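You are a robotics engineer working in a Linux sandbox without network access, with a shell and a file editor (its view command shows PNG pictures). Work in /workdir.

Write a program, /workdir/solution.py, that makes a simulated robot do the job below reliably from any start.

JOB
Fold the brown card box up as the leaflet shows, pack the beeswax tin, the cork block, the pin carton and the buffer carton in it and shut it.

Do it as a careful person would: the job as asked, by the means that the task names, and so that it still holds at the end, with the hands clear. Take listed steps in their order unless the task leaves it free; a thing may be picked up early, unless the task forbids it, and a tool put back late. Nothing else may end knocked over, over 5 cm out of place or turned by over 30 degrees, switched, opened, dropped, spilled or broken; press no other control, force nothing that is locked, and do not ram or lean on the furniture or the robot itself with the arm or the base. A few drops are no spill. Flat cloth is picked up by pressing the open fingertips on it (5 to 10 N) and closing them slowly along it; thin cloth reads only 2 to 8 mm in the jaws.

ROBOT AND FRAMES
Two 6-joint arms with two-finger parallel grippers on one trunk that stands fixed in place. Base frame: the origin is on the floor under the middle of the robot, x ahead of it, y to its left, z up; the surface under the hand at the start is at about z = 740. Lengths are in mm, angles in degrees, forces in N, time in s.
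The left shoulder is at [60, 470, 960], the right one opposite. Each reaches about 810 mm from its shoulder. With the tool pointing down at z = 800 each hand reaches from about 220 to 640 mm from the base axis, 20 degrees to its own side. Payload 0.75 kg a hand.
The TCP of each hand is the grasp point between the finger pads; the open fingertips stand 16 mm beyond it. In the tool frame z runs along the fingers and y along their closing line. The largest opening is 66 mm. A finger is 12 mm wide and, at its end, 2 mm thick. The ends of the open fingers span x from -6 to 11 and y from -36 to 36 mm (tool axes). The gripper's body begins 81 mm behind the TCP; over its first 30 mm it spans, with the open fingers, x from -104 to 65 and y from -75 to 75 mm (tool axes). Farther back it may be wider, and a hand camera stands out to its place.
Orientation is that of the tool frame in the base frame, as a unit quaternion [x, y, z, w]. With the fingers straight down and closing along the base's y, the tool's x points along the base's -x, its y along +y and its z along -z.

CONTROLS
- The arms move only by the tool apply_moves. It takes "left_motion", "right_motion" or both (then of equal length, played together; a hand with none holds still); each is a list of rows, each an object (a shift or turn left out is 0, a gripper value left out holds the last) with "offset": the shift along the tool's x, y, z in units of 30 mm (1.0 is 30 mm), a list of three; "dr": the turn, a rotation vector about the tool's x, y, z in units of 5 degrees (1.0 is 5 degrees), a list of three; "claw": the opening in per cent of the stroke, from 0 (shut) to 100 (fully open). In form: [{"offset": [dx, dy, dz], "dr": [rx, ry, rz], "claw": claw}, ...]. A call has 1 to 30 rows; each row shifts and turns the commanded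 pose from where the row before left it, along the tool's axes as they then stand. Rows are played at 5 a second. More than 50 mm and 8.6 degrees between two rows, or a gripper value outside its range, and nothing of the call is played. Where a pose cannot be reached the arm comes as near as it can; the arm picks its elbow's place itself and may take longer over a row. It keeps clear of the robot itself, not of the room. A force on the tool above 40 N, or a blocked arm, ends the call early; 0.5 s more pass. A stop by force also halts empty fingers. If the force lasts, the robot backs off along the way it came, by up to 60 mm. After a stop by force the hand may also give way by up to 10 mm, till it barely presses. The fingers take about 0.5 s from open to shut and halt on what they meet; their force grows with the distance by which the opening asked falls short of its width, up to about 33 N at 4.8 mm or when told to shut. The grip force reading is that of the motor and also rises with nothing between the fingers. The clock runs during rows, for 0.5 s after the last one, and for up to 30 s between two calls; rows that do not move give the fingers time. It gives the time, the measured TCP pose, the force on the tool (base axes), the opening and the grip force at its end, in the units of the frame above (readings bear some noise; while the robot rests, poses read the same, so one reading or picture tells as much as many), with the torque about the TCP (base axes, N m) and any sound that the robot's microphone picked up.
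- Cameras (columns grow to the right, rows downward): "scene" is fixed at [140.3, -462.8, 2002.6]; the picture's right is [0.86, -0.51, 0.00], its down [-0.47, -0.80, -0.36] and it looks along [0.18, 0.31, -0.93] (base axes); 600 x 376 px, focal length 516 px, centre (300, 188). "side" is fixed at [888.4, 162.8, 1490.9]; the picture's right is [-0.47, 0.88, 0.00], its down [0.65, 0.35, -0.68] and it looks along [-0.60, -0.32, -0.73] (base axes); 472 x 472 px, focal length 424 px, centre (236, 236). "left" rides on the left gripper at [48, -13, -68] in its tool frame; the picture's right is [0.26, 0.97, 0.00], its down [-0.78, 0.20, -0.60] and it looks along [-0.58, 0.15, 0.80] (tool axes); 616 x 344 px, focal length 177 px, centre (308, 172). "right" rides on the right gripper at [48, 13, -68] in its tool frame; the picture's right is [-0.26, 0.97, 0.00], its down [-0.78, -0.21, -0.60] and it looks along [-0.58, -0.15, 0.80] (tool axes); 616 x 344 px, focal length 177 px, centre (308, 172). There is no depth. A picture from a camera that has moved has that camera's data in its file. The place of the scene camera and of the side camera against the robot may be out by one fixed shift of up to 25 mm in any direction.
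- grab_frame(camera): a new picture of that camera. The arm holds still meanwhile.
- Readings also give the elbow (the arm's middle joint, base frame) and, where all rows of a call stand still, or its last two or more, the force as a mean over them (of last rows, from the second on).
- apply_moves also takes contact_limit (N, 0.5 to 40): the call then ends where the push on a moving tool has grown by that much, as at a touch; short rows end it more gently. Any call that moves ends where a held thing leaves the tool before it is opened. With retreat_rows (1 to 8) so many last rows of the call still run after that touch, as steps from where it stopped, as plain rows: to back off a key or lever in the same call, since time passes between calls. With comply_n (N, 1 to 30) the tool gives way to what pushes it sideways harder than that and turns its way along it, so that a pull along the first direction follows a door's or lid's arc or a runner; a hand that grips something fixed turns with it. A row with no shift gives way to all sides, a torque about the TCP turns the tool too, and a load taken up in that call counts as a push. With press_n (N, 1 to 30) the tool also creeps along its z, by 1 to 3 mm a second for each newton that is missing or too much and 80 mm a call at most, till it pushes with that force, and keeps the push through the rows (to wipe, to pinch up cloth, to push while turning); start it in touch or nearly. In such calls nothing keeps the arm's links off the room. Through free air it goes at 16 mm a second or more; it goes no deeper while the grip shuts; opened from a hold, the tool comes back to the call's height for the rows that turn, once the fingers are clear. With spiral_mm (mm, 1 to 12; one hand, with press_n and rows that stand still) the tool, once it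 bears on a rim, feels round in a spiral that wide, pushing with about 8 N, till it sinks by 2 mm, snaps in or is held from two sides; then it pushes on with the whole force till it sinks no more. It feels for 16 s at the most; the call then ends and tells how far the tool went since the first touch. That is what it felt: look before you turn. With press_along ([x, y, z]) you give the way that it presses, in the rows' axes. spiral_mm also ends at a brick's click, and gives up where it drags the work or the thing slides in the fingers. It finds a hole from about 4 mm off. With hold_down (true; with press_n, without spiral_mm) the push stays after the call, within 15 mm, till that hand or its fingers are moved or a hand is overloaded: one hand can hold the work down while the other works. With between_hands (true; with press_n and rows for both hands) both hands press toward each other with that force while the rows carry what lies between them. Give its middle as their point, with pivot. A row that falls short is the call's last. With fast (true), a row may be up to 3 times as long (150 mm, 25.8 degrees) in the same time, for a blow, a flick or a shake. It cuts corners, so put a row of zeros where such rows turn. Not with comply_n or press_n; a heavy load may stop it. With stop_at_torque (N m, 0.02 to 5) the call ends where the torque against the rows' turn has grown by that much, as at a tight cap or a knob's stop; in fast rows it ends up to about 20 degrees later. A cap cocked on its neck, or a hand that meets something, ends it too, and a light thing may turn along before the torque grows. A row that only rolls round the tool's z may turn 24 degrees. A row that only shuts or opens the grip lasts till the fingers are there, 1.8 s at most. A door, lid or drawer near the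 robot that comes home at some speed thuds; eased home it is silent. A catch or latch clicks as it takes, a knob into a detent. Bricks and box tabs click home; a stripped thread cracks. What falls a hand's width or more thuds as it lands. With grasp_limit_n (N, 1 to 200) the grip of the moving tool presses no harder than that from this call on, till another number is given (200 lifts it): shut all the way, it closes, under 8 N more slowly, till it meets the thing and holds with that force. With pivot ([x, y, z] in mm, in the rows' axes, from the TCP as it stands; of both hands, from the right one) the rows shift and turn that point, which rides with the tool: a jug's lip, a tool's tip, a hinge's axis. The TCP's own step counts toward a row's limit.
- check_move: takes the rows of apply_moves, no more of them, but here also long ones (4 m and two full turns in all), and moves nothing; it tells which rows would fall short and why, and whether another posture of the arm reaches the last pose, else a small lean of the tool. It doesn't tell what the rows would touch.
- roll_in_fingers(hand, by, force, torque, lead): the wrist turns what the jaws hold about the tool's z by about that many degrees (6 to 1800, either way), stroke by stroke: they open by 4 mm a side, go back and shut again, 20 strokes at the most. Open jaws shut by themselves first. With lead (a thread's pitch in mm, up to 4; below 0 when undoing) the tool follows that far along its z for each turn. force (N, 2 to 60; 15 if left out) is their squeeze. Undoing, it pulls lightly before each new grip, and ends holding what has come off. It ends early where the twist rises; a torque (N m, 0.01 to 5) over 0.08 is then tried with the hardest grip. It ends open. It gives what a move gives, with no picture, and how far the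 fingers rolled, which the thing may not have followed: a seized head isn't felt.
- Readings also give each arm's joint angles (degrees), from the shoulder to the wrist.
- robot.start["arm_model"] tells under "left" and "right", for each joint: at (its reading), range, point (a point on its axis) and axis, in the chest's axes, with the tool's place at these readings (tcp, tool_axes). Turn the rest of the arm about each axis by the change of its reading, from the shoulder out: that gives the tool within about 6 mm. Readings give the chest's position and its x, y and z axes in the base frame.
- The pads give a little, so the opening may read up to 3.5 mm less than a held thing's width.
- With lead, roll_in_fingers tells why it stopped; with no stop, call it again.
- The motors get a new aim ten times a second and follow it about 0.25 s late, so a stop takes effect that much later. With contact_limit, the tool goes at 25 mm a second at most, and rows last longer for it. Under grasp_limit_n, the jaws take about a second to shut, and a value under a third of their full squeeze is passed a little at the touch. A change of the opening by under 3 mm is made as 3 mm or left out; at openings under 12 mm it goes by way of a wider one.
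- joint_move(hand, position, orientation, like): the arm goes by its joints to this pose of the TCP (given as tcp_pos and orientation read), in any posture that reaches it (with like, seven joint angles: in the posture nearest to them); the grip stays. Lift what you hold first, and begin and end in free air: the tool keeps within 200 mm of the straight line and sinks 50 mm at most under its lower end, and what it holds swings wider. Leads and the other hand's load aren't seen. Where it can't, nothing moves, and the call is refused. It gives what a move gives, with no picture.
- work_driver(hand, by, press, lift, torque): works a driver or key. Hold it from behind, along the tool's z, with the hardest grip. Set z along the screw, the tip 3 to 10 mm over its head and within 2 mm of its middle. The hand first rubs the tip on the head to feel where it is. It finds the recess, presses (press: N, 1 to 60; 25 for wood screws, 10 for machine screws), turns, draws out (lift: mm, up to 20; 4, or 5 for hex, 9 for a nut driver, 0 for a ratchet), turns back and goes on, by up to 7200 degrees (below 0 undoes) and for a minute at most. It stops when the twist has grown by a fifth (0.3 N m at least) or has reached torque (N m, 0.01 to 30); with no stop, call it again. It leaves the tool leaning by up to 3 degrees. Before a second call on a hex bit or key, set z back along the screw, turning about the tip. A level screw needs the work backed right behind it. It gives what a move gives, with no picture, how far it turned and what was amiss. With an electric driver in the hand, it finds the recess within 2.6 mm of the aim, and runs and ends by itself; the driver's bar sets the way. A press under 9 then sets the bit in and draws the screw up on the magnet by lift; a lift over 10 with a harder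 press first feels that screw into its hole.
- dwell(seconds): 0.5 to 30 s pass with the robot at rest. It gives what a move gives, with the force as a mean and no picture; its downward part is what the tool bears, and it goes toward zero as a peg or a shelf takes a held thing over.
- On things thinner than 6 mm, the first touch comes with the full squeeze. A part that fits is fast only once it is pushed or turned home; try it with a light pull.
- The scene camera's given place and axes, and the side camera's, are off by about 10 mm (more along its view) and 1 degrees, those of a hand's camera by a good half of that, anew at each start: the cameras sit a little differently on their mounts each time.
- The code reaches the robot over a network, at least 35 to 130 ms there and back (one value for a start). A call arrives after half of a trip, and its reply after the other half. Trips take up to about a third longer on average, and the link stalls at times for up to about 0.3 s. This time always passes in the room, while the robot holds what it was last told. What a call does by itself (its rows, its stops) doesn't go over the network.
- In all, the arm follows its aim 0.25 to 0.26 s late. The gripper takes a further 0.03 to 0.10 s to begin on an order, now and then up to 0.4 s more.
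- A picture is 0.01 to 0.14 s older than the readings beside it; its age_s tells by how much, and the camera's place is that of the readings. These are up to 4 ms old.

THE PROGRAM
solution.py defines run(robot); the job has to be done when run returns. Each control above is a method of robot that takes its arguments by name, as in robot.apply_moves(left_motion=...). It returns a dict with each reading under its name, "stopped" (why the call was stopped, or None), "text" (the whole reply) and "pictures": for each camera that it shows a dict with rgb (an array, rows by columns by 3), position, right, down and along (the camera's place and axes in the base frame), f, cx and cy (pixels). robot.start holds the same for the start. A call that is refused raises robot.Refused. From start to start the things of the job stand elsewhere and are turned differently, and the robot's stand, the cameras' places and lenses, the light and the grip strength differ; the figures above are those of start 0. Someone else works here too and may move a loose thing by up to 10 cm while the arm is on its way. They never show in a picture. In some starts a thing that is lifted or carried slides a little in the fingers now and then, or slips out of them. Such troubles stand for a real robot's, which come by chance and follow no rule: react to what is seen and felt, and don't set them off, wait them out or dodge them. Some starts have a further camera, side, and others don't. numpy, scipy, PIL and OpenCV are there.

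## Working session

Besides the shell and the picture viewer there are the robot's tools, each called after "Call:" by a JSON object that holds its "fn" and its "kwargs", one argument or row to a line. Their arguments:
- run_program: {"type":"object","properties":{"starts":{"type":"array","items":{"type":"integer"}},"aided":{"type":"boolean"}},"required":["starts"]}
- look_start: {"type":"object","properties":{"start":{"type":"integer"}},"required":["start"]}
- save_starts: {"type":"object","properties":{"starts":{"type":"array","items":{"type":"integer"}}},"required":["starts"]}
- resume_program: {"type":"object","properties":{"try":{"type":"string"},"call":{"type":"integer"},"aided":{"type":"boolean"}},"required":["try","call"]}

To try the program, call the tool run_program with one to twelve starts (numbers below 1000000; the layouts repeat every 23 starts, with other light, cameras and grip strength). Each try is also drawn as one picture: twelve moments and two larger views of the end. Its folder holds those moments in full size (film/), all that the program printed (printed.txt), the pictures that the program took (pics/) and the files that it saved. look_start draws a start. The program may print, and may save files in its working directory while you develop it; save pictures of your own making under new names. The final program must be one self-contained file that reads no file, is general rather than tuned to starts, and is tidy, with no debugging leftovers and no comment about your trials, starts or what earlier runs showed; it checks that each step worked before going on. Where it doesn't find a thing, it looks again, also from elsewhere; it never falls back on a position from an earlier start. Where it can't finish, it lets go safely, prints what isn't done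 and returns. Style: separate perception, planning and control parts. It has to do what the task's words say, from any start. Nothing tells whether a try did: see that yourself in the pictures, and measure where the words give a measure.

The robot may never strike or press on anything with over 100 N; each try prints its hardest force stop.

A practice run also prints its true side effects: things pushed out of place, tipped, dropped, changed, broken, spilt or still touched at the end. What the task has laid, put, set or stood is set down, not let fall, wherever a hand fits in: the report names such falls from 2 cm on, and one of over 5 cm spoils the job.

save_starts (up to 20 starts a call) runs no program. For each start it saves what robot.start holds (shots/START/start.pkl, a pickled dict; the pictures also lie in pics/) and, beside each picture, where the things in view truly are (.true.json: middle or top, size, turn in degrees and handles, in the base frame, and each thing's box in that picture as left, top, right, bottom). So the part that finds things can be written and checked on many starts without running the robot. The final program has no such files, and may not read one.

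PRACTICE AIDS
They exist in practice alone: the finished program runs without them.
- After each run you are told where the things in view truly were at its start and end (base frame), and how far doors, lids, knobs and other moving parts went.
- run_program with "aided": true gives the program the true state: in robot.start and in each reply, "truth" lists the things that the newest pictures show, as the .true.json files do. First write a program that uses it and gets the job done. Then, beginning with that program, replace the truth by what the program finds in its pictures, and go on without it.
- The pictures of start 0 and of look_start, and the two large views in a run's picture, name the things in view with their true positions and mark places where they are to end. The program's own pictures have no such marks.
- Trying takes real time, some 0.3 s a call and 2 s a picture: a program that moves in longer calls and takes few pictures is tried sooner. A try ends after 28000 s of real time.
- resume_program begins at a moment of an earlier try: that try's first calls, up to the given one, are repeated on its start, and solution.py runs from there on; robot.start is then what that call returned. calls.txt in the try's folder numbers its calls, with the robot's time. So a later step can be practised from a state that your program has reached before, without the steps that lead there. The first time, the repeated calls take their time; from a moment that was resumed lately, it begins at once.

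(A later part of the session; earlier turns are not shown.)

```bash
cd /workdir && ./LL 087_start31 14 14 200 | head -24; echo; ./LL 087_start28 14 14 200 | head; echo; ./LL 087_start30 16 16 200 | head -9; cat col.py
```

```text
== 14 set the box on its base @ 265 t=843 real=642 
#269 slide:118 L(150.2,73.0,17.8) e(0.2,1.0,-0.2) P(-1,1,-1) R(151.1,-71.7,20.3) e(1.1,0.3,2.3) P(-2,-1,-2)  |  
#270 slide:119 L(147.3,73.3,5.4) e(-2.7,1.3,1.4) P(3,-4,-12) R(149.2,-73.0,5.4) e(-0.8,-1.0,1.4) P(1,4,-12)  | box=253,1,-2/t46 LW=87 RW=88 
#271 slide:120 L(174.4,63.1,5.7) e(-6.1,-5.7,1.7) P(9,-4,-10) R(170.0,-65.5,5.5) e(-9.4,9.8,1.5) P(10,3,-11)  | box=256,1,-2/t46 
#272 lift:33 L(179.2,64.6,89.2) e(-1.2,-4.1,-0.8) P(-1,0,2) R(178.0,-74.1,89.4) e(-1.4,1.1,-0.6) P(0,0,2)  | box=256,1,-2/t45 BW=45 
  FIT 114 0.69 269 lid (255,3,-1) off(-0.2,2.2,0.3) LBE=87(+0) RBE=87(+1) BW=46(+1) LW=88(+1) RW=89(+1) 
#279 slide:118 L(149.9,69.6,19.3) e(-0.1,-2.4,1.3) P(0,1,-2) R(148.9,-71.1,18.2) e(-1.1,0.9,0.2) P(0,0,-1)  |  
#280 slide:119 L(148.1,73.6,5.2) e(-1.9,1.6,1.2) P(4,-4,-14) R(147.9,-73.3,5.1) e(-2.1,-1.3,1.1) P(2,4,-14)  |  
#281 slide:120 L(172.7,63.4,5.5) e(-4.1,-4.8,1.5) P(9,-4,-11) R(167.4,-68.6,5.6) e(-8.1,7.2,1.6) P(9,2,-10)  | box=259,1,-2/t45 
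#282 lift:33 L(175.9,68.1,90.3) e(-1.0,-0.1,0.3) P(-1,1,2) R(174.9,-76.5,90.8) e(-0.6,-0.8,0.8) P(0,0,2)  |  
  FIT 127 0.71 280 lid (259,3,-1) off(0.1,1.9,0.3) LBE=86(-1) RBE=86(+1) BW=46(+0) LW=86(+0) RW=88(+0) 
#289 slide:118 L(149.9,72.5,17.8) e(-0.1,0.5,-0.2) P(-1,1,-1) R(150.9,-71.3,18.3) e(0.9,0.7,0.3) P(-1,0,-2)  |  
#290 slide:119 L(147.2,75.4,4.8) e(-2.8,3.4,0.8) P(6,-6,-18) R(147.7,-75.0,5.0) e(-2.3,-3.0,1.0) P(4,7,-20)  | LW=84 RW=85 
#291 slide:120 L(167.0,63.7,5.6) e(-6.7,-5.1,1.6) P(9,-6,-14) R(161.1,-68.5,5.1) e(-11.3,6.7,1.1) P(11,4,-15)  | box=260,1,-2/t45 
#292 lift:33 L(170.4,68.7,91.6) e(-3.2,-0.0,1.6) P(0,0,2) R(170.5,-75.7,90.7) e(-1.8,-0.5,0.7) P(0,1,3)  | box=261,1,-2/t45 
  FIT 126 0.70 283 lid (260,3,-1) off(-0.1,2.0,0.2) LBE=86(-1) RBE=87(+1) BW=46(+0) LW=84(+0) RW=86(+1) 
#299 slide:118 L(149.3,72.3,20.0) e(-0.7,0.3,2.0) P(-1,1,-2) R(150.6,-72.7,19.0) e(0.6,-0.7,1.0) P(-1,-1,-0)  |  
#300 slide:119 L(147.0,74.7,4.9) e(-3.0,2.7,0.9) P(3,-5,-21) R(147.1,-75.7,5.0) e(-2.9,-3.7,1.0) P(5,6,-21)  |  
#301 slide:120 L(162.7,63.4,5.0) e(-9.3,-5.1,1.0) P(13,-5,-19) R(158.0,-69.0,5.0) e(-12.8,6.5,1.0) P(11,5,-18)  |  
#302 lift:33 L(169.7,67.2,88.6) e(-2.3,-1.4,-1.4) P(0,0,2) R(168.1,-74.7,91.4) e(-2.7,0.7,1.4) P(0,0,3)  | box=262,-0,-2/t45 
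  FIT 118 0.69 269 lid (262,2,-1) off(0.7,2.1,0.3) LBE=87(+0) RBE=87(+1) BW=45(+0) LW=84(+0) RW=85(+1) 
== FAILED the box does not slide to its site

== 14 set the box on its base @ 262 t=827 real=588 
#266 slide:118 L(149.0,72.3,17.2) e(-1.0,0.3,-0.8) P(-1,-1,-3) R(148.6,-73.5,16.4) e(-1.4,-1.5,-1.6) P(-1,0,-1)  |  
#267 slide:119 L(146.7,73.4,4.1) e(-3.3,1.4,0.1) P(5,-6,-14) R(148.3,-73.9,5.3) e(-1.7,-1.9,1.3) P(2,4,-16)  | box=250,-47,-4/t44 LW=87 RW=86 
#268 slide:120 L(172.8,74.8,4.5) e(-1.6,0.2,0.5) P(-3,1,-4) R(173.2,-67.9,5.7) e(-7.3,1.4,1.7) P(1,1,-0)  | box=271,-45,-4/t43 stopped in row 8 (right hand): the force on the tool passed its limit at 
  PRINT Interrupted: stopped in row 8 (right hand): the force on the tool passed its limit at 40 N (the readings are from after the stop); the commanded pose is now the me
#269 let_go:65 R(171.7,-86.3,54.5) e(-2.3,0.6,-2.8) P(-3,-2,1)  |  
#270 lift:33 R(172.0,-84.8,149.1) e(-2.0,2.1,-0.9) P(0,0,2)  |  
#271 let_go:65 L(169.1,94.4,53.5) e(-3.2,0.8,-2.7) P(-5,4,2)  | box=271,-44,-4/t43 
#272 lift:33 L(169.8,94.1,148.4) e(-2.4,0.5,-1.6) P(-1,1,2)  |  
  FIT 108 0.67 264 lid (277,-42,-4) off(6.2,2.1,0.3) LBE=85(-1) RBE=87(+1) BW=44(+1) LW=87(-0) RW=87(+0) 

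== 16 pack the beeswax tin @ 321 t=959 real=670 
#325 slide:118 L(-0.9,74.1,17.8) e(-1.3,1.1,-0.2) P(-1,1,-2) R(-0.1,-71.7,16.6) e(-0.5,1.3,-1.4) P(0,-1,-2)  | BW=43 
#326 slide:119 L(-1.8,74.1,4.4) e(-2.2,1.1,0.4) P(3,-3,-14) R(-0.3,-70.9,5.4) e(-0.7,2.1,1.4) P(-1,-2,-10)  | box=275,-35,-1 RS=89 
#327 slide:120 L(67.8,69.4,4.4) e(-0.4,-2.0,0.4) P(8,-6,-13) R(70.0,-74.1,4.9) e(-1.1,0.5,0.9) P(6,5,-12)  | box=343,-39,-1 BW=41 
#328 lift:33 L(68.3,70.2,87.5) e(0.1,-1.2,-2.5) P(1,1,2) R(70.9,-74.4,89.7) e(-0.2,0.1,-0.3) P(0,1,2)  | box=344,-39,-1 
  FIT 148 0.74 301 base (343,-40,-1) off(-1.0,-1.4,0.3) LBE=88(+1) RBE=88(+1) BW=42(+1) FLAP=59(-3) LW=88(+0) RW=88(+1) 
#332 locate:224 L(-15.6,329.1,220.5) e(1.4,-1.1,0.5) P(-2,3,-0)  | LID=-1 
  fit 3 0.61 9 base (343,-40,-1) off(-1.0,-1.5,0.3)  beeswax 0.61/9 (3.2,-2.9,-68.0,-0.1)
#334 pick_up:72 L(101.4,283.1,44.1) e(-0.6,1.7,-0.8) P(-2,0,-1)  |  
import sys; sys.path.insert(0,'/workdir/src')
from p1_model import *
NAMES={'LS':'left side','RS':'right side','LFE':'left front ear','RFE':'right front ear','LBE':'left back ear','RBE':'right back ear','FW':'front wall','WT':'wall top','IW':'inner wall','BW':'back wall','LID':'lid','FLAP':'flap','LW':'left wing','RW':'right wing'}
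BACK={v:k for k,v in NAMES.items()}
def tool(lx,ly,close):
    z=unit([np.tan(np.radians(lx)),np.tan(np.radians(ly)),-1]); y=unit(np.array(close,float)-z*(z@close))
    return np.column_stack([np.cross(y,z),y,z])
def boxpts(x,y,h,st=4):
    ax=[np.linspace(a,b,int(abs(b-a)/st)+2) for a,b in(x,y,h)]; G=np.stack(np.meshgrid(*ax,indexing='ij'),-1)
    m=np.zeros(G.shape[:3],bool); m[[0,-1]]=m[:,[0,-1]]=True; m[:,:,[0,-1]]=True
    return G[m]*[1,1,-1]
def grip(gap):
    P={}
    for n,s in(('f+',1),('f-',-1)):
        o=[]
        for h in np.arange(0,87,2.):
            w=min(5.5+.287*h,25); o.append(boxpts((-w,w),(gap/2+.07*h,gap/2+2+.42*h),(h,h),2))
        o=np.vstack(o); w=np.minimum(5.5-.287*o[:,2],25)
        o=o[(abs(abs(o[:,0])-w)<1e-6)|(abs(o[:,1]-gap/2+.07*o[:,2])<1e-6)|(abs(o[:,1]-gap/2-2+.42*o[:,2])<1e-6)]
        P[n]=np.unique(o,axis=0)*[1,s,1]
    P['body']=boxpts((-37,37),(-77,77),(87,120)); P['cam']=boxpts((40,65),(-25,25),(86,110)); P['d405']=boxpts((-105,-60),(-22,22),(103,155)); P['wrist']=boxpts((-60,37),(-35,35),(120,230))
    return P
def pdist(p,outline):
    o=outline; a=o; b=np.roll(o,-1,0); d=b-a
    t=np.clip(np.einsum('nij,ij->ni',p[:,None,:2]-a,d)/(d*d).sum(1),0,1); e=np.linalg.norm(p[:,None,:2]-a-t[...,None]*d,axis=2).min(1)
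    r=p[:,None,:2]-a; cr=d[:,0]*r[...,1]-d[:,1]*r[...,0]; ins=(cr>0).all(1)|(cr<0).all(1)
    dz=abs(p[:,2]-1.5)-1.5
    return np.where(ins,dz,np.hypot(e,np.maximum(dz,0)))
def cloud(tip,R,gap,finger=None):
    tip=np.array(tip,float)
    if finger is not None: tip=tip-np.sign(R[:,1]@finger)*gap/2*R[:,1]
    return {n:p@R.T+tip for n,p in grip(gap).items()}
def check(C,ang={},xb=330,lim=15,pose=None,other=None):
    F=panel_frames({NAMES[k]:v for k,v in ang.items()}); out=[]
    for n,p in C.items():
        q=p if pose is None else (p-pose[1])@pose[0]
        for k,pan in PANELS.items():
            R,t=F[k]; d=pdist((q-t)@R,pan.outline).min()
            if d<lim: out.append('%s/%s %.0f'%(n,BACK.get(k,k),d))
        dx=p[:,0]-(180-xb); dz=np.maximum(46-p[:,2],p[:,2]-110); d=np.where((dx<0)&(dz<0),np.maximum(dx,dz),np.hypot(np.maximum(dx,0),np.maximum(dz,0))).min()
        if d<lim+10: out.append('%s/PLAT %.0f'%(n,d))
        if p[:,2].min()<lim and n[0]!='f': out.append('%s/TABLE %.0f'%(n,p[:,2].min()))
    if other:
        from scipy.spatial import cKDTree
        T=cKDTree(np.vstack(list(other.values())))
        for n,p in C.items():
            d=T.query(p)[0].min()
            if d<lim+15: out.append('%s/HAND %.0f'%(n,d))
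    return ', '.join(out)
import pickle
from p3_control import Chain
from scipy.spatial import cKDTree
_m=pickle.load(open('/workdir/shots/0/start.pkl','rb'))
CH={h:Chain(_m['arm_model'][h],np.array(_m['chest position'])) for h in HANDS}
def ik(h,tip,R,box=(335,-60,0)):
    B=turn(EZ,box[2]); q,m=CH[h].inverse(vec(box[0],box[1],740)+B@np.array(tip,float),B@R,CH[h].rest); q=np.degrees(q)
    return 'MISS%.0f'%m if m>1 else 'el%.0f w%.0f r%.0f'%(q[2],q[4],q[5])
def dist(A,B):
    T=cKDTree(np.vstack(list(B.values()))); return min((round(T.query(p)[0].min()),n) for n,p in A.items())
```

```bash
cd /workdir && for s in 23 27 28 29 30 31 32 33; do echo "## $s"; grep "^== \|slide:119\|slide:120" runs/087_start$s/log.txt | awk '/^==/{k=$2;next} /slide:119/{p=$0;next} {print k": "$0}' | sed 's/#[0-9]* slide:120//; s/ beeswax.*//' | cut -c1-150; done
```

```text
## 23
1:  L(49.9,135.0,4.5) e(1.1,1.4,0.5) P(-1,6,-2) R(34.7,-44.6,5.6) e(3.7,-3.1,1.6) P(2,6,-9)  | box=343,-57,2 
2:  L(15.9,101.5,5.3) e(-0.6,1.4,1.3) P(-1,4,-3) R(16.4,-78.0,4.9) e(5.7,-2.1,0.9) P(2,6,-13)  | box=346,-47,2 
6:  L(-5.2,76.7,5.7) e(3.8,0.3,1.7) P(-5,4,-4) R(-10.6,-71.9,4.8) e(1.1,-2.3,0.8) P(-5,0,-2)  | box=348,-46,1 
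9:  L(-25.6,75.1,5.7) e(0.6,0.6,1.7) P(-5,4,-3) R(-29.9,-71.5,4.7) e(-0.2,-0.1,0.7) P(-4,-1,-3)  | box=340,-42,0 
## 27
1:  L(-36.8,163.5,5.9) e(0.2,1.2,1.9) P(-2,4,-5) R(-31.8,-20.2,6.2) e(10.7,-6.5,2.2) P(0,9,-14)  | box=350,-105,1 
1:  L(-4.6,97.2,6.2) e(0.5,1.4,2.2) P(-4,4,-4) R(-1.7,-83.3,6.6) e(4.3,-3.1,2.6) P(-5,2,-5)  | box=344,-98,1 
6:  L(-5.8,77.6,6.2) e(1.7,1.6,2.2) P(-4,4,-2) R(-4.5,-72.5,5.4) e(3.7,-2.5,1.4) P(-5,1,-4)  | box=343,-94,0 
9:  L(-23.5,72.7,6.4) e(1.5,0.8,2.4) P(-4,2,-3) R(-29.2,-74.8,5.7) e(1.3,-0.7,1.7) P(-6,-2,-4)  | box=338,-93,0 LS=88 
14:  L(175.8,67.5,5.5) e(-2.9,-1.9,1.5) P(9,-7,-10) R(180.4,-73.8,4.6) e(0.3,0.9,0.6) P(8,2,-11)  | box=282,-95,1/t43 BW=43 
16:  L(60.1,70.6,5.9) e(-4.5,-2.6,1.9) P(6,-6,-10) R(62.6,-72.2,5.2) e(2.0,0.5,1.2) P(6,3,-10)  | box=342,-94,2 
## 28
1:  L(145.6,110.3,5.3) e(4.8,3.3,1.3) P(3,-3,-11) R(163.8,-68.2,6.0) e(2.4,-0.4,2.0) P(5,6,-11)  | box=338,-45,-4 
9:  L(-27.2,61.3,5.5) e(0.3,-0.5,1.5) P(2,-5,-9) R(-25.9,-81.6,5.5) e(-0.3,2.6,1.5) P(3,-1,-8)  | box=330,-50,-4 
14:  L(172.8,74.8,4.5) e(-1.6,0.2,0.5) P(-3,1,-4) R(173.2,-67.9,5.7) e(-7.3,1.4,1.7) P(1,1,-0)  | box=271,-45,-4/t43 stopped in row 8 (right hand): th
16:  L(65.4,67.9,4.9) e(-1.2,-0.9,0.9) P(6,-6,-11) R(69.0,-74.6,5.1) e(-1.4,2.6,1.1) P(6,5,-12)  | box=336,-51,-2 
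## 29
1:  L(125.3,112.3,5.0) e(-2.7,-2.7,1.0) P(4,-1,-8) R(164.3,-57.7,3.3) e(2.0,-0.1,-0.7) P(5,2,-7)  | box=326,-82,-4 
3:  L(2.2,77.6,5.6) e(1.3,-0.4,1.6) P(6,-6,-11) R(14.1,-67.0,4.8) e(-0.5,0.4,0.8) P(6,5,-11)  | box=336,-81,-3 
4:  L(8.6,73.4,5.3) e(1.0,2.0,1.3) P(7,-6,-10) R(13.5,-73.2,4.8) e(-1.6,1.2,0.8) P(6,4,-11)  | box=347,-78,-2 
7:  L(0.3,66.1,5.0) e(-3.9,-4.7,1.0) P(8,-5,-11) R(20.5,-74.0,4.7) e(1.7,0.5,0.7) P(6,7,-13)  | box=361,-82,-4 RS=84 
9:  L(-31.3,70.5,5.1) e(0.4,-0.5,1.1) P(-2,6,-3) R(-22.0,-75.2,5.1) e(-0.4,-0.5,1.1) P(2,4,-7)  | box=344,-81,0 
14:  L(173.8,65.7,4.8) e(-5.2,-4.7,0.8) P(9,-6,-10) R(178.7,-67.9,4.2) e(-4.1,5.7,0.2) P(8,2,-9)  | box=269,-75,-1/t44 
14:  L(165.2,65.5,4.9) e(-3.8,-4.8,0.9) P(8,-4,-9) R(167.1,-70.2,4.2) e(-3.8,3.5,0.2) P(7,2,-7)  | box=276,-77,0/t44 RW=86 
14:  L(156.5,66.8,4.7) e(-5.8,-3.9,0.7) P(9,-6,-12) R(158.1,-69.3,3.9) e(-5.4,4.0,-0.1) P(9,4,-14)  |  
15:  L(18.2,70.6,4.5) e(2.2,0.0,0.5) P(3,-3,-5) R(18.2,-71.9,5.3) e(1.3,3.6,1.3) P(5,3,-9)  | box=290,-77,1 
16:  L(54.7,65.0,4.4) e(-5.4,-4.0,0.4) P(7,-4,-10) R(59.4,-79.9,4.8) e(1.9,-2.9,0.8) P(5,4,-7)  | box=345,-83,1 
## 30
1:  L(48.4,117.2,5.3) e(1.6,0.8,1.3) P(-2,4,-3) R(56.5,-60.9,5.0) e(3.3,-1.5,1.0) P(4,6,-11)  | box=340,-45,0 
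9:  L(-28.6,74.6,4.7) e(-1.3,-0.3,0.7) P(7,-6,-10) R(-26.0,-71.0,4.9) e(1.6,0.1,0.9) P(7,6,-13)  | box=337,-39,1 
10:  L(-8.2,71.3,4.9) e(0.1,-0.1,0.9) P(-5,3,-3) R(-9.1,-74.7,5.6) e(-0.1,-0.0,1.6) P(-5,-4,-3)  | box=332,-39,1 
14:  L(169.3,69.1,4.6) e(-5.5,-4.4,0.6) P(9,-5,-9) R(175.5,-67.2,4.8) e(-2.5,3.2,0.8) P(8,5,-12)  | box=272,-38,-1/t44 
14:  L(155.0,71.7,4.5) e(-4.1,-2.0,0.5) P(8,-6,-11) R(160.6,-68.9,4.9) e(-1.3,1.4,0.9) P(8,4,-9)  | box=276,-38,-1/t44 
16:  L(67.8,69.4,4.4) e(-0.4,-2.0,0.4) P(8,-6,-13) R(70.0,-74.1,4.9) e(-1.1,0.5,0.9) P(6,5,-12)  | box=343,-39,-1 BW=41 
## 31
1:  L(108.5,103.4,3.8) e(3.9,4.6,-0.2) P(7,-2,-9) R(133.0,-69.5,6.4) e(-5.3,4.4,2.4) P(8,6,-15)  | box=341,2,-5 
9:  L(-26.5,67.5,5.6) e(-1.5,0.0,1.6) P(7,-7,-13) R(-25.9,-75.3,5.2) e(-2.6,3.3,1.2) P(6,4,-14)  | box=333,0,-3 
14:  L(174.4,63.1,5.7) e(-6.1,-5.7,1.7) P(9,-4,-10) R(170.0,-65.5,5.5) e(-9.4,9.8,1.5) P(10,3,-11)  | box=256,1,-2/t46 
14:  L(172.7,63.4,5.5) e(-4.1,-4.8,1.5) P(9,-4,-11) R(167.4,-68.6,5.6) e(-8.1,7.2,1.6) P(9,2,-10)  | box=259,1,-2/t45 
14:  L(167.0,63.7,5.6) e(-6.7,-5.1,1.6) P(9,-6,-14) R(161.1,-68.5,5.1) e(-11.3,6.7,1.1) P(11,4,-15)  | box=260,1,-2/t45 
14:  L(162.7,63.4,5.0) e(-9.3,-5.1,1.0) P(13,-5,-19) R(158.0,-69.0,5.0) e(-12.8,6.5,1.0) P(11,5,-18)  |  
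## 32
1:  L(49.5,148.7,6.6) e(2.1,0.8,2.6) P(-2,3,-4) R(23.9,-31.8,5.5) e(7.8,-6.6,1.5) P(2,6,-10)  | box=345,-60,2 
4:  L(-6.0,76.0,5.2) e(-0.3,1.3,1.2) P(-5,3,-4) R(-8.4,-71.4,5.8) e(2.6,-0.2,1.8) P(-5,-1,-3)  | box=345,-57,1 RS=86 
9:  L(-26.6,74.8,5.3) e(-3.3,1.4,1.3) P(-4,5,-1) R(-34.0,-70.5,5.9) e(-1.6,1.8,1.9) P(-4,-2,-2)  | box=335,-55,1 
14:  L(173.0,66.6,4.3) e(-2.2,-1.2,0.3) P(9,-7,-11) R(173.8,-75.5,4.7) e(-0.6,0.6,0.7) P(7,4,-10)  | box=281,-58,1/t43 
16:  L(61.7,71.9,4.9) e(-4.0,-1.5,0.9) P(6,-3,-9) R(59.8,-72.6,5.6) e(-1.5,-0.0,1.6) P(5,2,-9)  | box=341,-57,1 LBE=86 
## 33
1:  L(181.8,39.8,4.4) e(-2.4,-1.5,0.4) P(4,-7,-10) R(99.6,-120.2,5.5) e(2.8,-8.7,1.5) P(-4,0,-2)  | box=342,-51,2 
1:  L(33.6,103.7,5.4) e(4.6,4.4,1.4) P(-2,3,-3) R(13.0,-74.4,5.8) e(0.8,1.6,1.8) P(9,6,-17)  | box=353,-37,-1 
2:  L(14.7,93.4,5.3) e(5.8,5.4,1.3) P(-3,1,-4) R(-1.5,-87.9,5.2) e(-0.1,-0.2,1.2) P(8,9,-17)  | box=353,-33,-5 
3:  L(-6.7,73.9,5.4) e(2.7,3.1,1.4) P(6,-7,-10) R(-6.5,-73.9,5.4) e(-1.0,1.1,1.4) P(7,8,-14)  | box=349,-34,-6 
9:  L(-17.5,65.4,5.3) e(1.1,0.9,1.3) P(-1,4,0) R(-17.2,-79.6,5.4) e(0.8,1.9,1.4) P(4,4,-10)  | box=347,-35,-4 BW=0 
14:  L(177.3,75.9,4.1) e(1.0,1.0,0.1) P(7,-4,-8) R(177.3,-66.5,4.9) e(-3.1,2.6,0.9) P(8,4,-9)  | box=288,-30,-6/t43 BW=42 
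16:  L(64.9,72.3,4.4) e(-0.3,0.4,0.4) P(6,-4,-11) R(66.0,-72.5,5.1) e(-2.7,1.5,1.1) P(6,2,-10)  | box=351,-34,-4 
```

```bash
cd /workdir && for d in runs/085_start2[3-6] runs/082_*; do echo "## $d"; grep "^== \|slide:1[0-9]*" $d/log.txt | awk '/^==/{k=$2;next} {n++; if (n%3==0) print k": "$0}' | sed 's/#[0-9]* slide:1[0-9]*//; s/ beeswax.*//' | cut -c1-140; done; grep -h -- "---\|FIT\|P(" runs/086*/log.txt | grep -v "hover\|e(.*,1[0-9]\.[0-9])" | cut -c1-150 | grep -A6 -- "--- closeX\|--- light\|--- back" | grep -v "^--$" | head -30
```

```text
## runs/085_start23
1:  L(49.7,137.7,2.5) e(1.4,2.9,-0.5) P(-1,5,-2) R(32.0,-38.4,1.7) e(0.9,1.9,-1.3) P(4,5,-6)  | box=342,-54,2 
3:  L(16.0,82.9,3.3) e(1.1,2.6,0.3) P(-3,5,-2) R(15.9,-50.7,2.6) e(2.6,1.0,-0.4) P(3,7,-10)  | box=347,-43,0 LS=86 
9:  L(-45.6,59.1,3.1) e(-3.8,-1.0,0.1) P(-4,1,-3) R(-49.8,-73.3,1.7) e(-4.4,-1.4,-1.3) P(-4,-2,-2)  | box=336,-43,0 
11:  L(40.0,66.6,2.9) e(2.5,1.0,-0.1) P(5,-4,-8) R(41.4,-67.1,2.4) e(3.8,-0.7,-0.6) P(4,2,-3)  | box=331,-44,0 
14:  L(178.6,59.5,2.7) e(-2.0,-1.2,-0.3) P(7,-4,-8) R(180.8,-57.7,2.7) e(-0.4,1.6,-0.3) P(7,3,-8)  | box=260,-43,0/t44 
14:  L(175.1,60.9,2.7) e(0.7,0.4,-0.3) P(7,-3,-5) R(175.7,-61.2,2.8) e(1.0,-1.7,-0.2) P(6,4,-6)  | box=266,-44,0/t43 BW=43 
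14:  L(165.5,57.0,2.6) e(-3.4,-3.3,-0.4) P(8,-4,-9) R(166.4,-57.3,2.3) e(-2.2,2.3,-0.7) P(7,4,-10)  | box=268,-44,0/t43 
14:  L(158.0,56.9,2.2) e(-9.1,-3.6,-0.8) P(10,-5,-14) R(160.0,-56.5,2.1) e(-6.8,3.0,-0.9) P(9,3,-12)  |  
## runs/085_start24
1:  L(78.2,91.4,1.1) e(-1.8,3.4,-1.9) P(7,-5,-12) R(79.6,-92.1,2.8) e(-0.4,-4.1,-0.2) P(2,13,-28)  |  
9:  L(-18.5,69.6,1.6) e(-0.5,3.6,-1.4) P(2,-4,-9) R(-20.2,-69.0,1.8) e(-2.2,-3.0,-1.2) P(0,1,-6)  |  
14:  L(147.8,64.2,1.4) e(-2.2,4.2,-1.6) P(5,-8,-13) R(147.1,-62.6,1.3) e(-2.9,-2.6,-1.7) P(3,2,-9)  |  
16:  L(-17.2,68.0,1.3) e(-1.4,2.0,-1.7) P(1,-4,-10) R(-17.5,-68.3,2.1) e(-1.7,-2.3,-0.9) P(1,2,-9)  |  
## runs/085_start25
1:  L(-64.1,24.1,3.9) e(5.4,0.7,0.9) P(1,-9,-12) R(-53.0,-153.0,3.5) e(0.3,-1.2,0.5) P(-4,-4,-5)  | box=360,-24,-5 
1:  L(-3.7,91.0,13.3) e(-3.5,3.0,-3.7) P(3,-2,-2)  |  
2:  L(8.0,88.6,19.2) e(1.2,0.6,2.2) P(0,-1,-1) R(7.1,-85.9,15.9) e(0.2,2.1,-1.1) P(0,0,-2)  |  
6:  L(14.7,65.8,19.2) e(-0.3,-0.2,2.2) P(-2,0,-1) R(14.4,-65.4,17.8) e(-0.6,0.6,0.8) P(-2,0,-1)  |  
9:  L(-17.7,65.6,20.6) e(0.3,-0.4,3.6) P(0,1,-1) R(-18.8,-65.7,17.4) e(-0.8,0.3,0.4) P(0,0,-2)  |  
14:  L(149.6,60.1,18.1) e(-0.4,0.1,1.1) P(0,0,-1) R(148.6,-60.3,14.8) e(-1.4,-0.3,-2.2) P(0,-1,-1)  |  
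16:  L(-17.1,64.8,17.6) e(-1.4,-1.2,0.6) P(0,1,-2) R(-18.0,-67.8,15.4) e(-2.3,-1.8,-1.6) P(-1,-1,-1)  |  
## runs/085_start26
1:  L(17.5,131.5,3.3) e(1.2,4.1,0.3) P(-5,3,-3) R(63.3,-37.7,3.5) e(-1.6,4.1,0.5) P(4,6,-8)  | box=340,-38,-4 
3:  L(4.5,68.1,3.2) e(-0.4,0.4,0.2) P(-6,3,-2) R(18.1,-60.8,3.1) e(1.9,2.9,0.1) P(3,6,-7)  | box=341,-41,-4 LS=84 
6:  L(-1.2,62.2,3.0) e(-3.2,-1.0,0.0) P(-5,2,-1) R(10.5,-68.3,3.1) e(-0.9,0.1,0.1) P(1,2,-7)  | box=342,-37,-4 
9:  L(-47.5,61.2,2.7) e(-2.2,2.2,-0.3) P(-5,1,-3) R(-40.5,-74.3,2.3) e(-2.1,-1.5,-0.7) P(-2,-1,-2)  | box=330,-39,-1 
14:  L(178.8,66.9,2.4) e(2.2,1.6,-0.6) P(7,-3,-6) R(181.6,-54.4,2.4) e(1.3,0.3,-0.6) P(6,4,-7)  | box=272,-37,-2/t43 BW=43 
16:  L(59.8,63.6,2.7) e(2.3,0.8,-0.3) P(5,-3,-5) R(65.8,-72.2,2.6) e(5.4,-3.0,-0.4) P(3,2,-2)  | box=339,-42,-1 
## runs/082_start8
16:  L(55.7,71.9,3.3) e(2.2,1.7,0.3) P(5,-3,-8) R(56.3,-62.3,2.2) e(1.9,-0.5,-0.8) P(7,4,-10)  | box=344,-22,-2 
--- back
#308  L(150.1,59.7,76.6) e(0.1,-0.4,-1.4) P(3,-5,-1) R(151.8,-59.9,76.7) e(1.8,0.1,-1.3) P(3,3,-1)  |  
#310  L(148.3,61.0,2.7) e(-1.7,1.0,-0.3) P(2,-2,-8) R(146.6,-62.1,2.4) e(-3.4,-2.1,-0.6) P(1,2,-8)  | box=262,-44,0/t44 
#311  L(137.0,60.2,3.1) e(-3.0,0.2,0.1) P(-6,2,-2) R(137.1,-61.5,2.6) e(-2.9,-1.5,-0.4) P(-5,-2,-1)  | box=258,-44,0/t43 
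#312  L(126.6,59.5,2.9) e(-3.4,-0.5,-0.1) P(-6,3,-0) R(123.4,-60.8,2.6) e(-6.6,-0.8,-0.4) P(-5,-3,-2)  | box=256,-44,0/t43 
#313 lift:33 L(132.7,58.8,91.4) e(2.7,-1.2,1.4) P(0,0,2) R(128.6,-58.8,91.5) e(-1.4,1.2,1.5) P(0,0,2)  |  
  FIT 109 0.67 265 lid (253,-41,0) off(-2.3,3.4,0.0) LBE=88(+2) RBE=88(+1) BW=46(+3) LW=98(-0) RW=100(+2) 
--- closeX
#335  L(157.0,65.1,82.0) e(7.0,5.1,4.0) P(4,-7,-3) R(154.3,-68.6,75.2) e(4.3,-8.6,-2.8) P(3,7,2)  |  
#336  L(158.6,64.6,81.1) e(8.6,4.6,3.1) P(4,-9,-6) R(155.3,-68.8,74.8) e(5.3,-8.8,-3.2) P(2,8,3)  |  
#337  L(159.7,63.9,81.2) e(9.7,3.9,3.2) P(2,-11,-5) R(156.5,-68.4,74.4) e(6.5,-8.4,-3.6) P(1,10,3)  |  
#341  L(156.6,65.4,6.3) e(6.6,5.4,3.3) P(1,-19,-17) R(152.5,-68.6,4.0) e(2.5,-8.6,1.0) P(3,23,-14)  |  
#342  L(169.2,69.2,5.2) e(9.2,9.2,2.2) P(8,-23,-17) R(160.9,-66.4,4.4) e(0.9,-6.4,1.4) P(12,26,-15)  | box=272,-43,1/t43 BW=42 
#343  L(180.8,69.4,5.3) e(10.8,9.4,2.3) P(8,-23,-16) R(170.4,-65.4,4.2) e(0.4,-5.4,1.2) P(12,25,-13)  | box=281,-42,1/t42 
--- light
#350  L(146.8,60.1,74.7) e(-3.2,0.1,-3.3) P(4,-3,-0) R(149.6,-56.5,82.2) e(-0.4,3.5,4.2) P(4,3,-1)  |  
#352  L(149.3,59.0,3.1) e(-0.7,-1.0,0.1) P(1,0,-3) R(148.1,-60.3,2.7) e(-1.9,-0.3,-0.3) P(4,3,-6)  |  
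#353  L(171.9,67.4,3.7) e(11.9,7.4,0.7) P(5,-4,-2) R(171.1,-64.9,3.2) e(11.1,-4.9,0.2) P(3,3,-2)  | box=289,-43,1/t42 
#354  L(181.0,68.3,3.3) e(11.0,8.3,0.3) P(4,-5,-2) R(180.6,-64.8,4.0) e(10.6,-4.8,1.0) P(3,3,-2)  | box=290,-44,2/t42 LW=96 
#355 lift:33 L(168.8,61.9,90.7) e(-1.2,1.9,0.7) P(0,0,3) R(170.4,-57.9,90.7) e(0.4,2.1,0.7) P(0,0,2)  | box=289,-44,2/t42 
  FIT 117 0.69 265 lid (285,-40,1) off(-3.1,3.6,-0.4) LBE=87(+1) RBE=88(+1) BW=45(+3) LW=95(-0) RW=99(+2) 
```

```bash
cd /workdir && ./LL 087_start29 19 19 210 | head -14; echo; ./LL 087_start33 17 19 215 | grep -v "lift:33\|locate" | cut -c1-215 | head -50
```

```text
== 19 pack the buffer carton @ 418 t=1067 real=743 
#419 locate:224 R(-12.1,-202.0,219.7) e(-1.2,-0.2,-0.4) P(-1,-2,0)  |  
  fit 5 0.63 14 base (340,-88,0) off(-6.3,-6.2,-0.6)  buffer 0.63/14 (-7.6,-5.3,-0.8,0.1)
#421 pick_up:72 R(-61.9,-313.3,45.5) e(0.2,2.0,0.9) P(0,-1,-1)  |  
  fit 13 0.77 26 base (340,-88,0) off(-6.3,-6.2,-0.6)  buffer 0.77/26 (-8.2,-5.4,0.6,-0.5)
#423 pick_up:80 R(-58.0,-326.0,16.7) e(0.4,1.1,2.2) P(0,0,-5)  |  stopped in row 7 (right hand): the force on the tool changed by as much as was asked; the commanded pose now lies on the row's line, as far alon
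  PRINT Interrupted: stopped in row 7 (right hand): the force on the tool changed by as much as was asked; the commanded pose now lies on the row's line, as far along as t
#424 let_go:65 L(22.5,141.2,174.0) e(-0.3,0.3,-2.4) P(4,-4,1)  |  
#425 lift:33 L(22.6,141.2,174.1) e(-0.2,0.3,-2.3) P(3,-3,0)  |  
#426 let_go:65 R(-67.2,-305.7,66.6) e(-1.3,0.6,-0.8) P(0,0,3)  |  
#427 lift:33 R(-68.1,-305.7,150.6) e(-2.2,0.6,0.6) P(0,0,3)  |  
  FIT 147 0.71 317 base (340,-88,0) off(-6.4,-6.2,-0.7) LBE=89(+1) RBE=89(+1) BW=43(+1) FLAP=58(-3) LW=87(+1) RW=87(+1) 
#433 locate:224 R(-11.0,-202.1,220.8) e(-0.3,-0.4,0.8) P(-3,-3,0)  |  
  fit 5 0.62 14 base (340,-88,0) off(-6.4,-6.2,-0.7)  buffer 0.62/14 (-7.7,-5.3,-0.8,0.1)

== 17 pack the cork block @ 357 t=983 real=687 
  fit 4 0.66 10 base (341,-34,-4) off(-9.9,1.3,-0.1)  cork 0.66/10 (-12.1,2.2,3.2,0.6)
#360 pick_up:72 L(80.3,326.3,45.7) e(-0.1,0.8,0.1) P(0,1,-2)  |  
  fit 2 0.63 14 base (341,-33,-4) off(-9.9,1.6,-0.1)  cork 0.63/14 (-11.8,2.4,0.6,0.2)
#362 pick_up:80 L(89.3,317.3,14.7) e(1.4,0.1,-0.5) P(3,-1,-2)  |  
#363 take_hold:55 L(90.6,317.0,15.0) e(2.6,-0.2,-0.3) P(3,-1,-2) w35.1  | cork=464,276,758/y125 
#364 carry:98 L(88.7,317.0,58.3) e(0.8,-0.2,0.3) P(0,1,4) w35.1  | cork=462,277,801/y125 
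#365 carry:98 L(-11.9,-0.4,55.1) e(-1.9,0.1,-2.9) P(2,-4,-0) w35.1  | cork=340,-32,798/y86/t1 
#366 carry:98 L(-11.3,-0.9,35.1) e(-1.3,-0.4,-1.9) P(1,-1,-1) w35.1  | cork=340,-33,778/y85/t1 
#367 confirm:233 pic left | cork=340,-33,777/y85/t1 
  fit 39 0.68 93 base (341,-33,-4) off(-9.8,1.7,0.0)  cork 0.73/18 (-10.5,-0.7,0.7,-1.0)
#368 carry:98 L(-9.8,3.2,9.7) e(0.0,1.5,-1.4) P(0,-1,-4) w35.1  | cork=342,-29,752/y86/t1 
#369 let_go:65 L(-6.7,1.0,44.0) e(3.1,-0.7,2.9) P(1,0,2) w42.1  | cork=342,-29,752/y86 
#370 pack:115 L(-7.6,2.5,81.7) e(2.2,0.8,2.7) P(0,0,2)  |  
  fit 62 0.73 130 base (341,-34,-4) off(-9.5,1.4,-0.2)  cork 0.70/20 (-10.1,-0.5,0.1,-2.3)
  FIT 138 0.73 287 base (341,-34,-4) off(-9.5,1.3,-0.1) LBE=88(+1) RBE=88(+1) BW=42(+1) FLAP=61(-0) LW=86(-0) RW=87(+1) 
== 18 pack the pin carton @ 375 t=1013 real=702 
  fit 7 0.69 16 base (341,-34,-4) off(-9.5,1.3,-0.1)  pin 0.69/16 (-8.6,3.1,-0.8,0.2)
#378 pick_up:72 R(109.3,-297.6,43.5) e(-3.3,1.0,-1.8) P(0,0,-2)  |  
#379 pick_up:72 R(108.9,-298.6,41.1) e(-3.8,0.0,-4.1) P(3,0,-1)  |  
#380 pick_up:72 R(109.3,-299.1,41.6) e(-3.4,-0.5,-3.6) P(3,1,-1)  |  
  fit 12 0.78 24 base (341,-34,-4) off(-9.6,1.3,-0.1)  pin 0.78/24 (-8.8,3.5,-0.2,-1.1)
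#382 pick_up:80 R(107.2,-290.7,10.9) e(-2.1,-3.0,-3.0) P(2,1,-3)  |  
#383 take_hold:55 R(108.3,-290.0,11.1) e(-1.0,-2.3,-2.8) P(2,1,-3) w35.1  | pin=437,-334,758/y-78 
#384 carry:98 R(111.5,-289.4,56.1) e(2.1,-1.7,-1.9) P(0,-1,3) w35.1  | pin=440,-333,803/y-77 
#385 carry:98 R(37.4,-5.5,56.3) e(2.4,-1.5,-1.7) P(3,4,-0) w35.1  | box=350,93,0 beeswax=352,159,752/y62 cork=341,97,752/y90 pin=388,-45,790/y-94/t10 
#386 carry:98 R(36.4,-5.4,33.8) e(1.4,-1.4,-3.2) P(0,0,-1) w35.1  | box=350,95,0 beeswax=352,161,752/y62 cork=341,99,752/y91 pin=387,-44,768/y-94/t10 
#387 confirm:233 pic right | pin=387,-44,767/y-94/t10 
  fit 2 0.30 119 base (340,-32,-4) off(-9.9,-127.2,-3.7)  pin 0.56/26 (-5.3,-2.8,1.0,11.6)
#388 carry:98 R(32.0,0.1,14.3) e(1.7,1.3,7.1) P(1,4,-16) w35.2  | box=349,102,0 beeswax=350,169,752/y63 cork=339,106,752/y91 pin=382,-36,749/y-94 
#389 let_go:65 R(28.3,-0.2,39.3) e(-2.0,1.0,2.1) P(0,0,2) w42.1  | pin=380,-36,749/y-95 
#390 pack:115 R(28.7,-0.8,80.2) e(-1.6,0.4,1.2) P(0,0,2)  |  
  fit 9 0.35 138 base (339,-29,-3) off(-9.9,-131.0,-3.4)  pin 0.73/35 (-9.3,0.1,0.8,0.1)
  FIT 86 0.67 208 base (338,102,0) off(-10.9,-0.3,0.3) LBE=88(+1) RBE=88(+1) BW=44(+0) FLAP=62(+1) LW=87(+1) RW=88(+2) 
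== 19 pack the buffer carton @ 395 t=1047 real=729 
  fit 9 0.69 21 base (338,102,0) off(-10.9,-0.2,0.3)  buffer 0.69/21 (-8.4,0.2,-0.6,0.0)
#398 pick_up:72 R(7.9,-450.9,45.8) e(0.4,1.5,0.7) P(0,-1,-1)  |  
  fit 11 0.78 22 base (338,102,0) off(-10.9,-0.2,0.3)  buffer 0.78/22 (-7.4,0.8,0.2,-0.9)
#400 pick_up:80 R(12.5,-461.5,13.7) e(-0.2,0.4,-0.4) P(0,-1,-1)  |  
#401 take_hold:55 R(11.6,-462.4,12.2) e(-1.0,-0.5,-1.9) P(2,1,-2) w34.7  | buffer=359,-360,758/y-66 
#402 carry:98 R(14.4,-461.5,57.3) e(1.7,0.4,-0.7) P(0,0,3) w34.7  | buffer=361,-359,803/y-66 
#403 carry:98 R(-10.9,-111.2,56.2) e(-0.9,-52.2,-1.8) P(3,3,-1) w34.7  | buffer=338,-14,802/y90/t1 
#404 carry:98 R(-10.2,-61.2,54.7) e(-0.2,-2.2,-3.3) P(3,5,-1) w34.7  | buffer=338,36,800/y90/t1 
#405 carry:98 R(-10.5,-59.2,36.0) e(-0.5,-0.2,-1.0) P(-1,0,-2) w34.7  | buffer=338,38,782/y90 
#406 confirm:233 pic right | buffer=338,38,781/y90 
  fit 61 0.57 198 base (338,102,0) off(-10.8,-0.0,0.5)  buffer 0.80/16 (-10.3,2.5,-0.0,-1.0)
#407 carry:98 R(-9.8,-58.8,6.7) e(-0.1,0.2,-1.3) P(2,3,-3) w34.7  | buffer=339,39,752/y90/t1 
#408 let_go:65 R(-9.0,-57.8,39.5) e(0.7,1.2,1.5) P(-2,-1,1) w41.7  | beeswax=350,169,752/y62 buffer=339,39,752/y90 
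#409 pack:115 R(-9.6,-59.5,79.6) e(0.1,-0.5,0.6) P(0,-1,4)  |  
  fit 90 0.65 225 base (338,102,1) off(-10.9,0.4,0.6)  buffer 0.78/25 (-10.2,1.3,0.4,-0.6)
```

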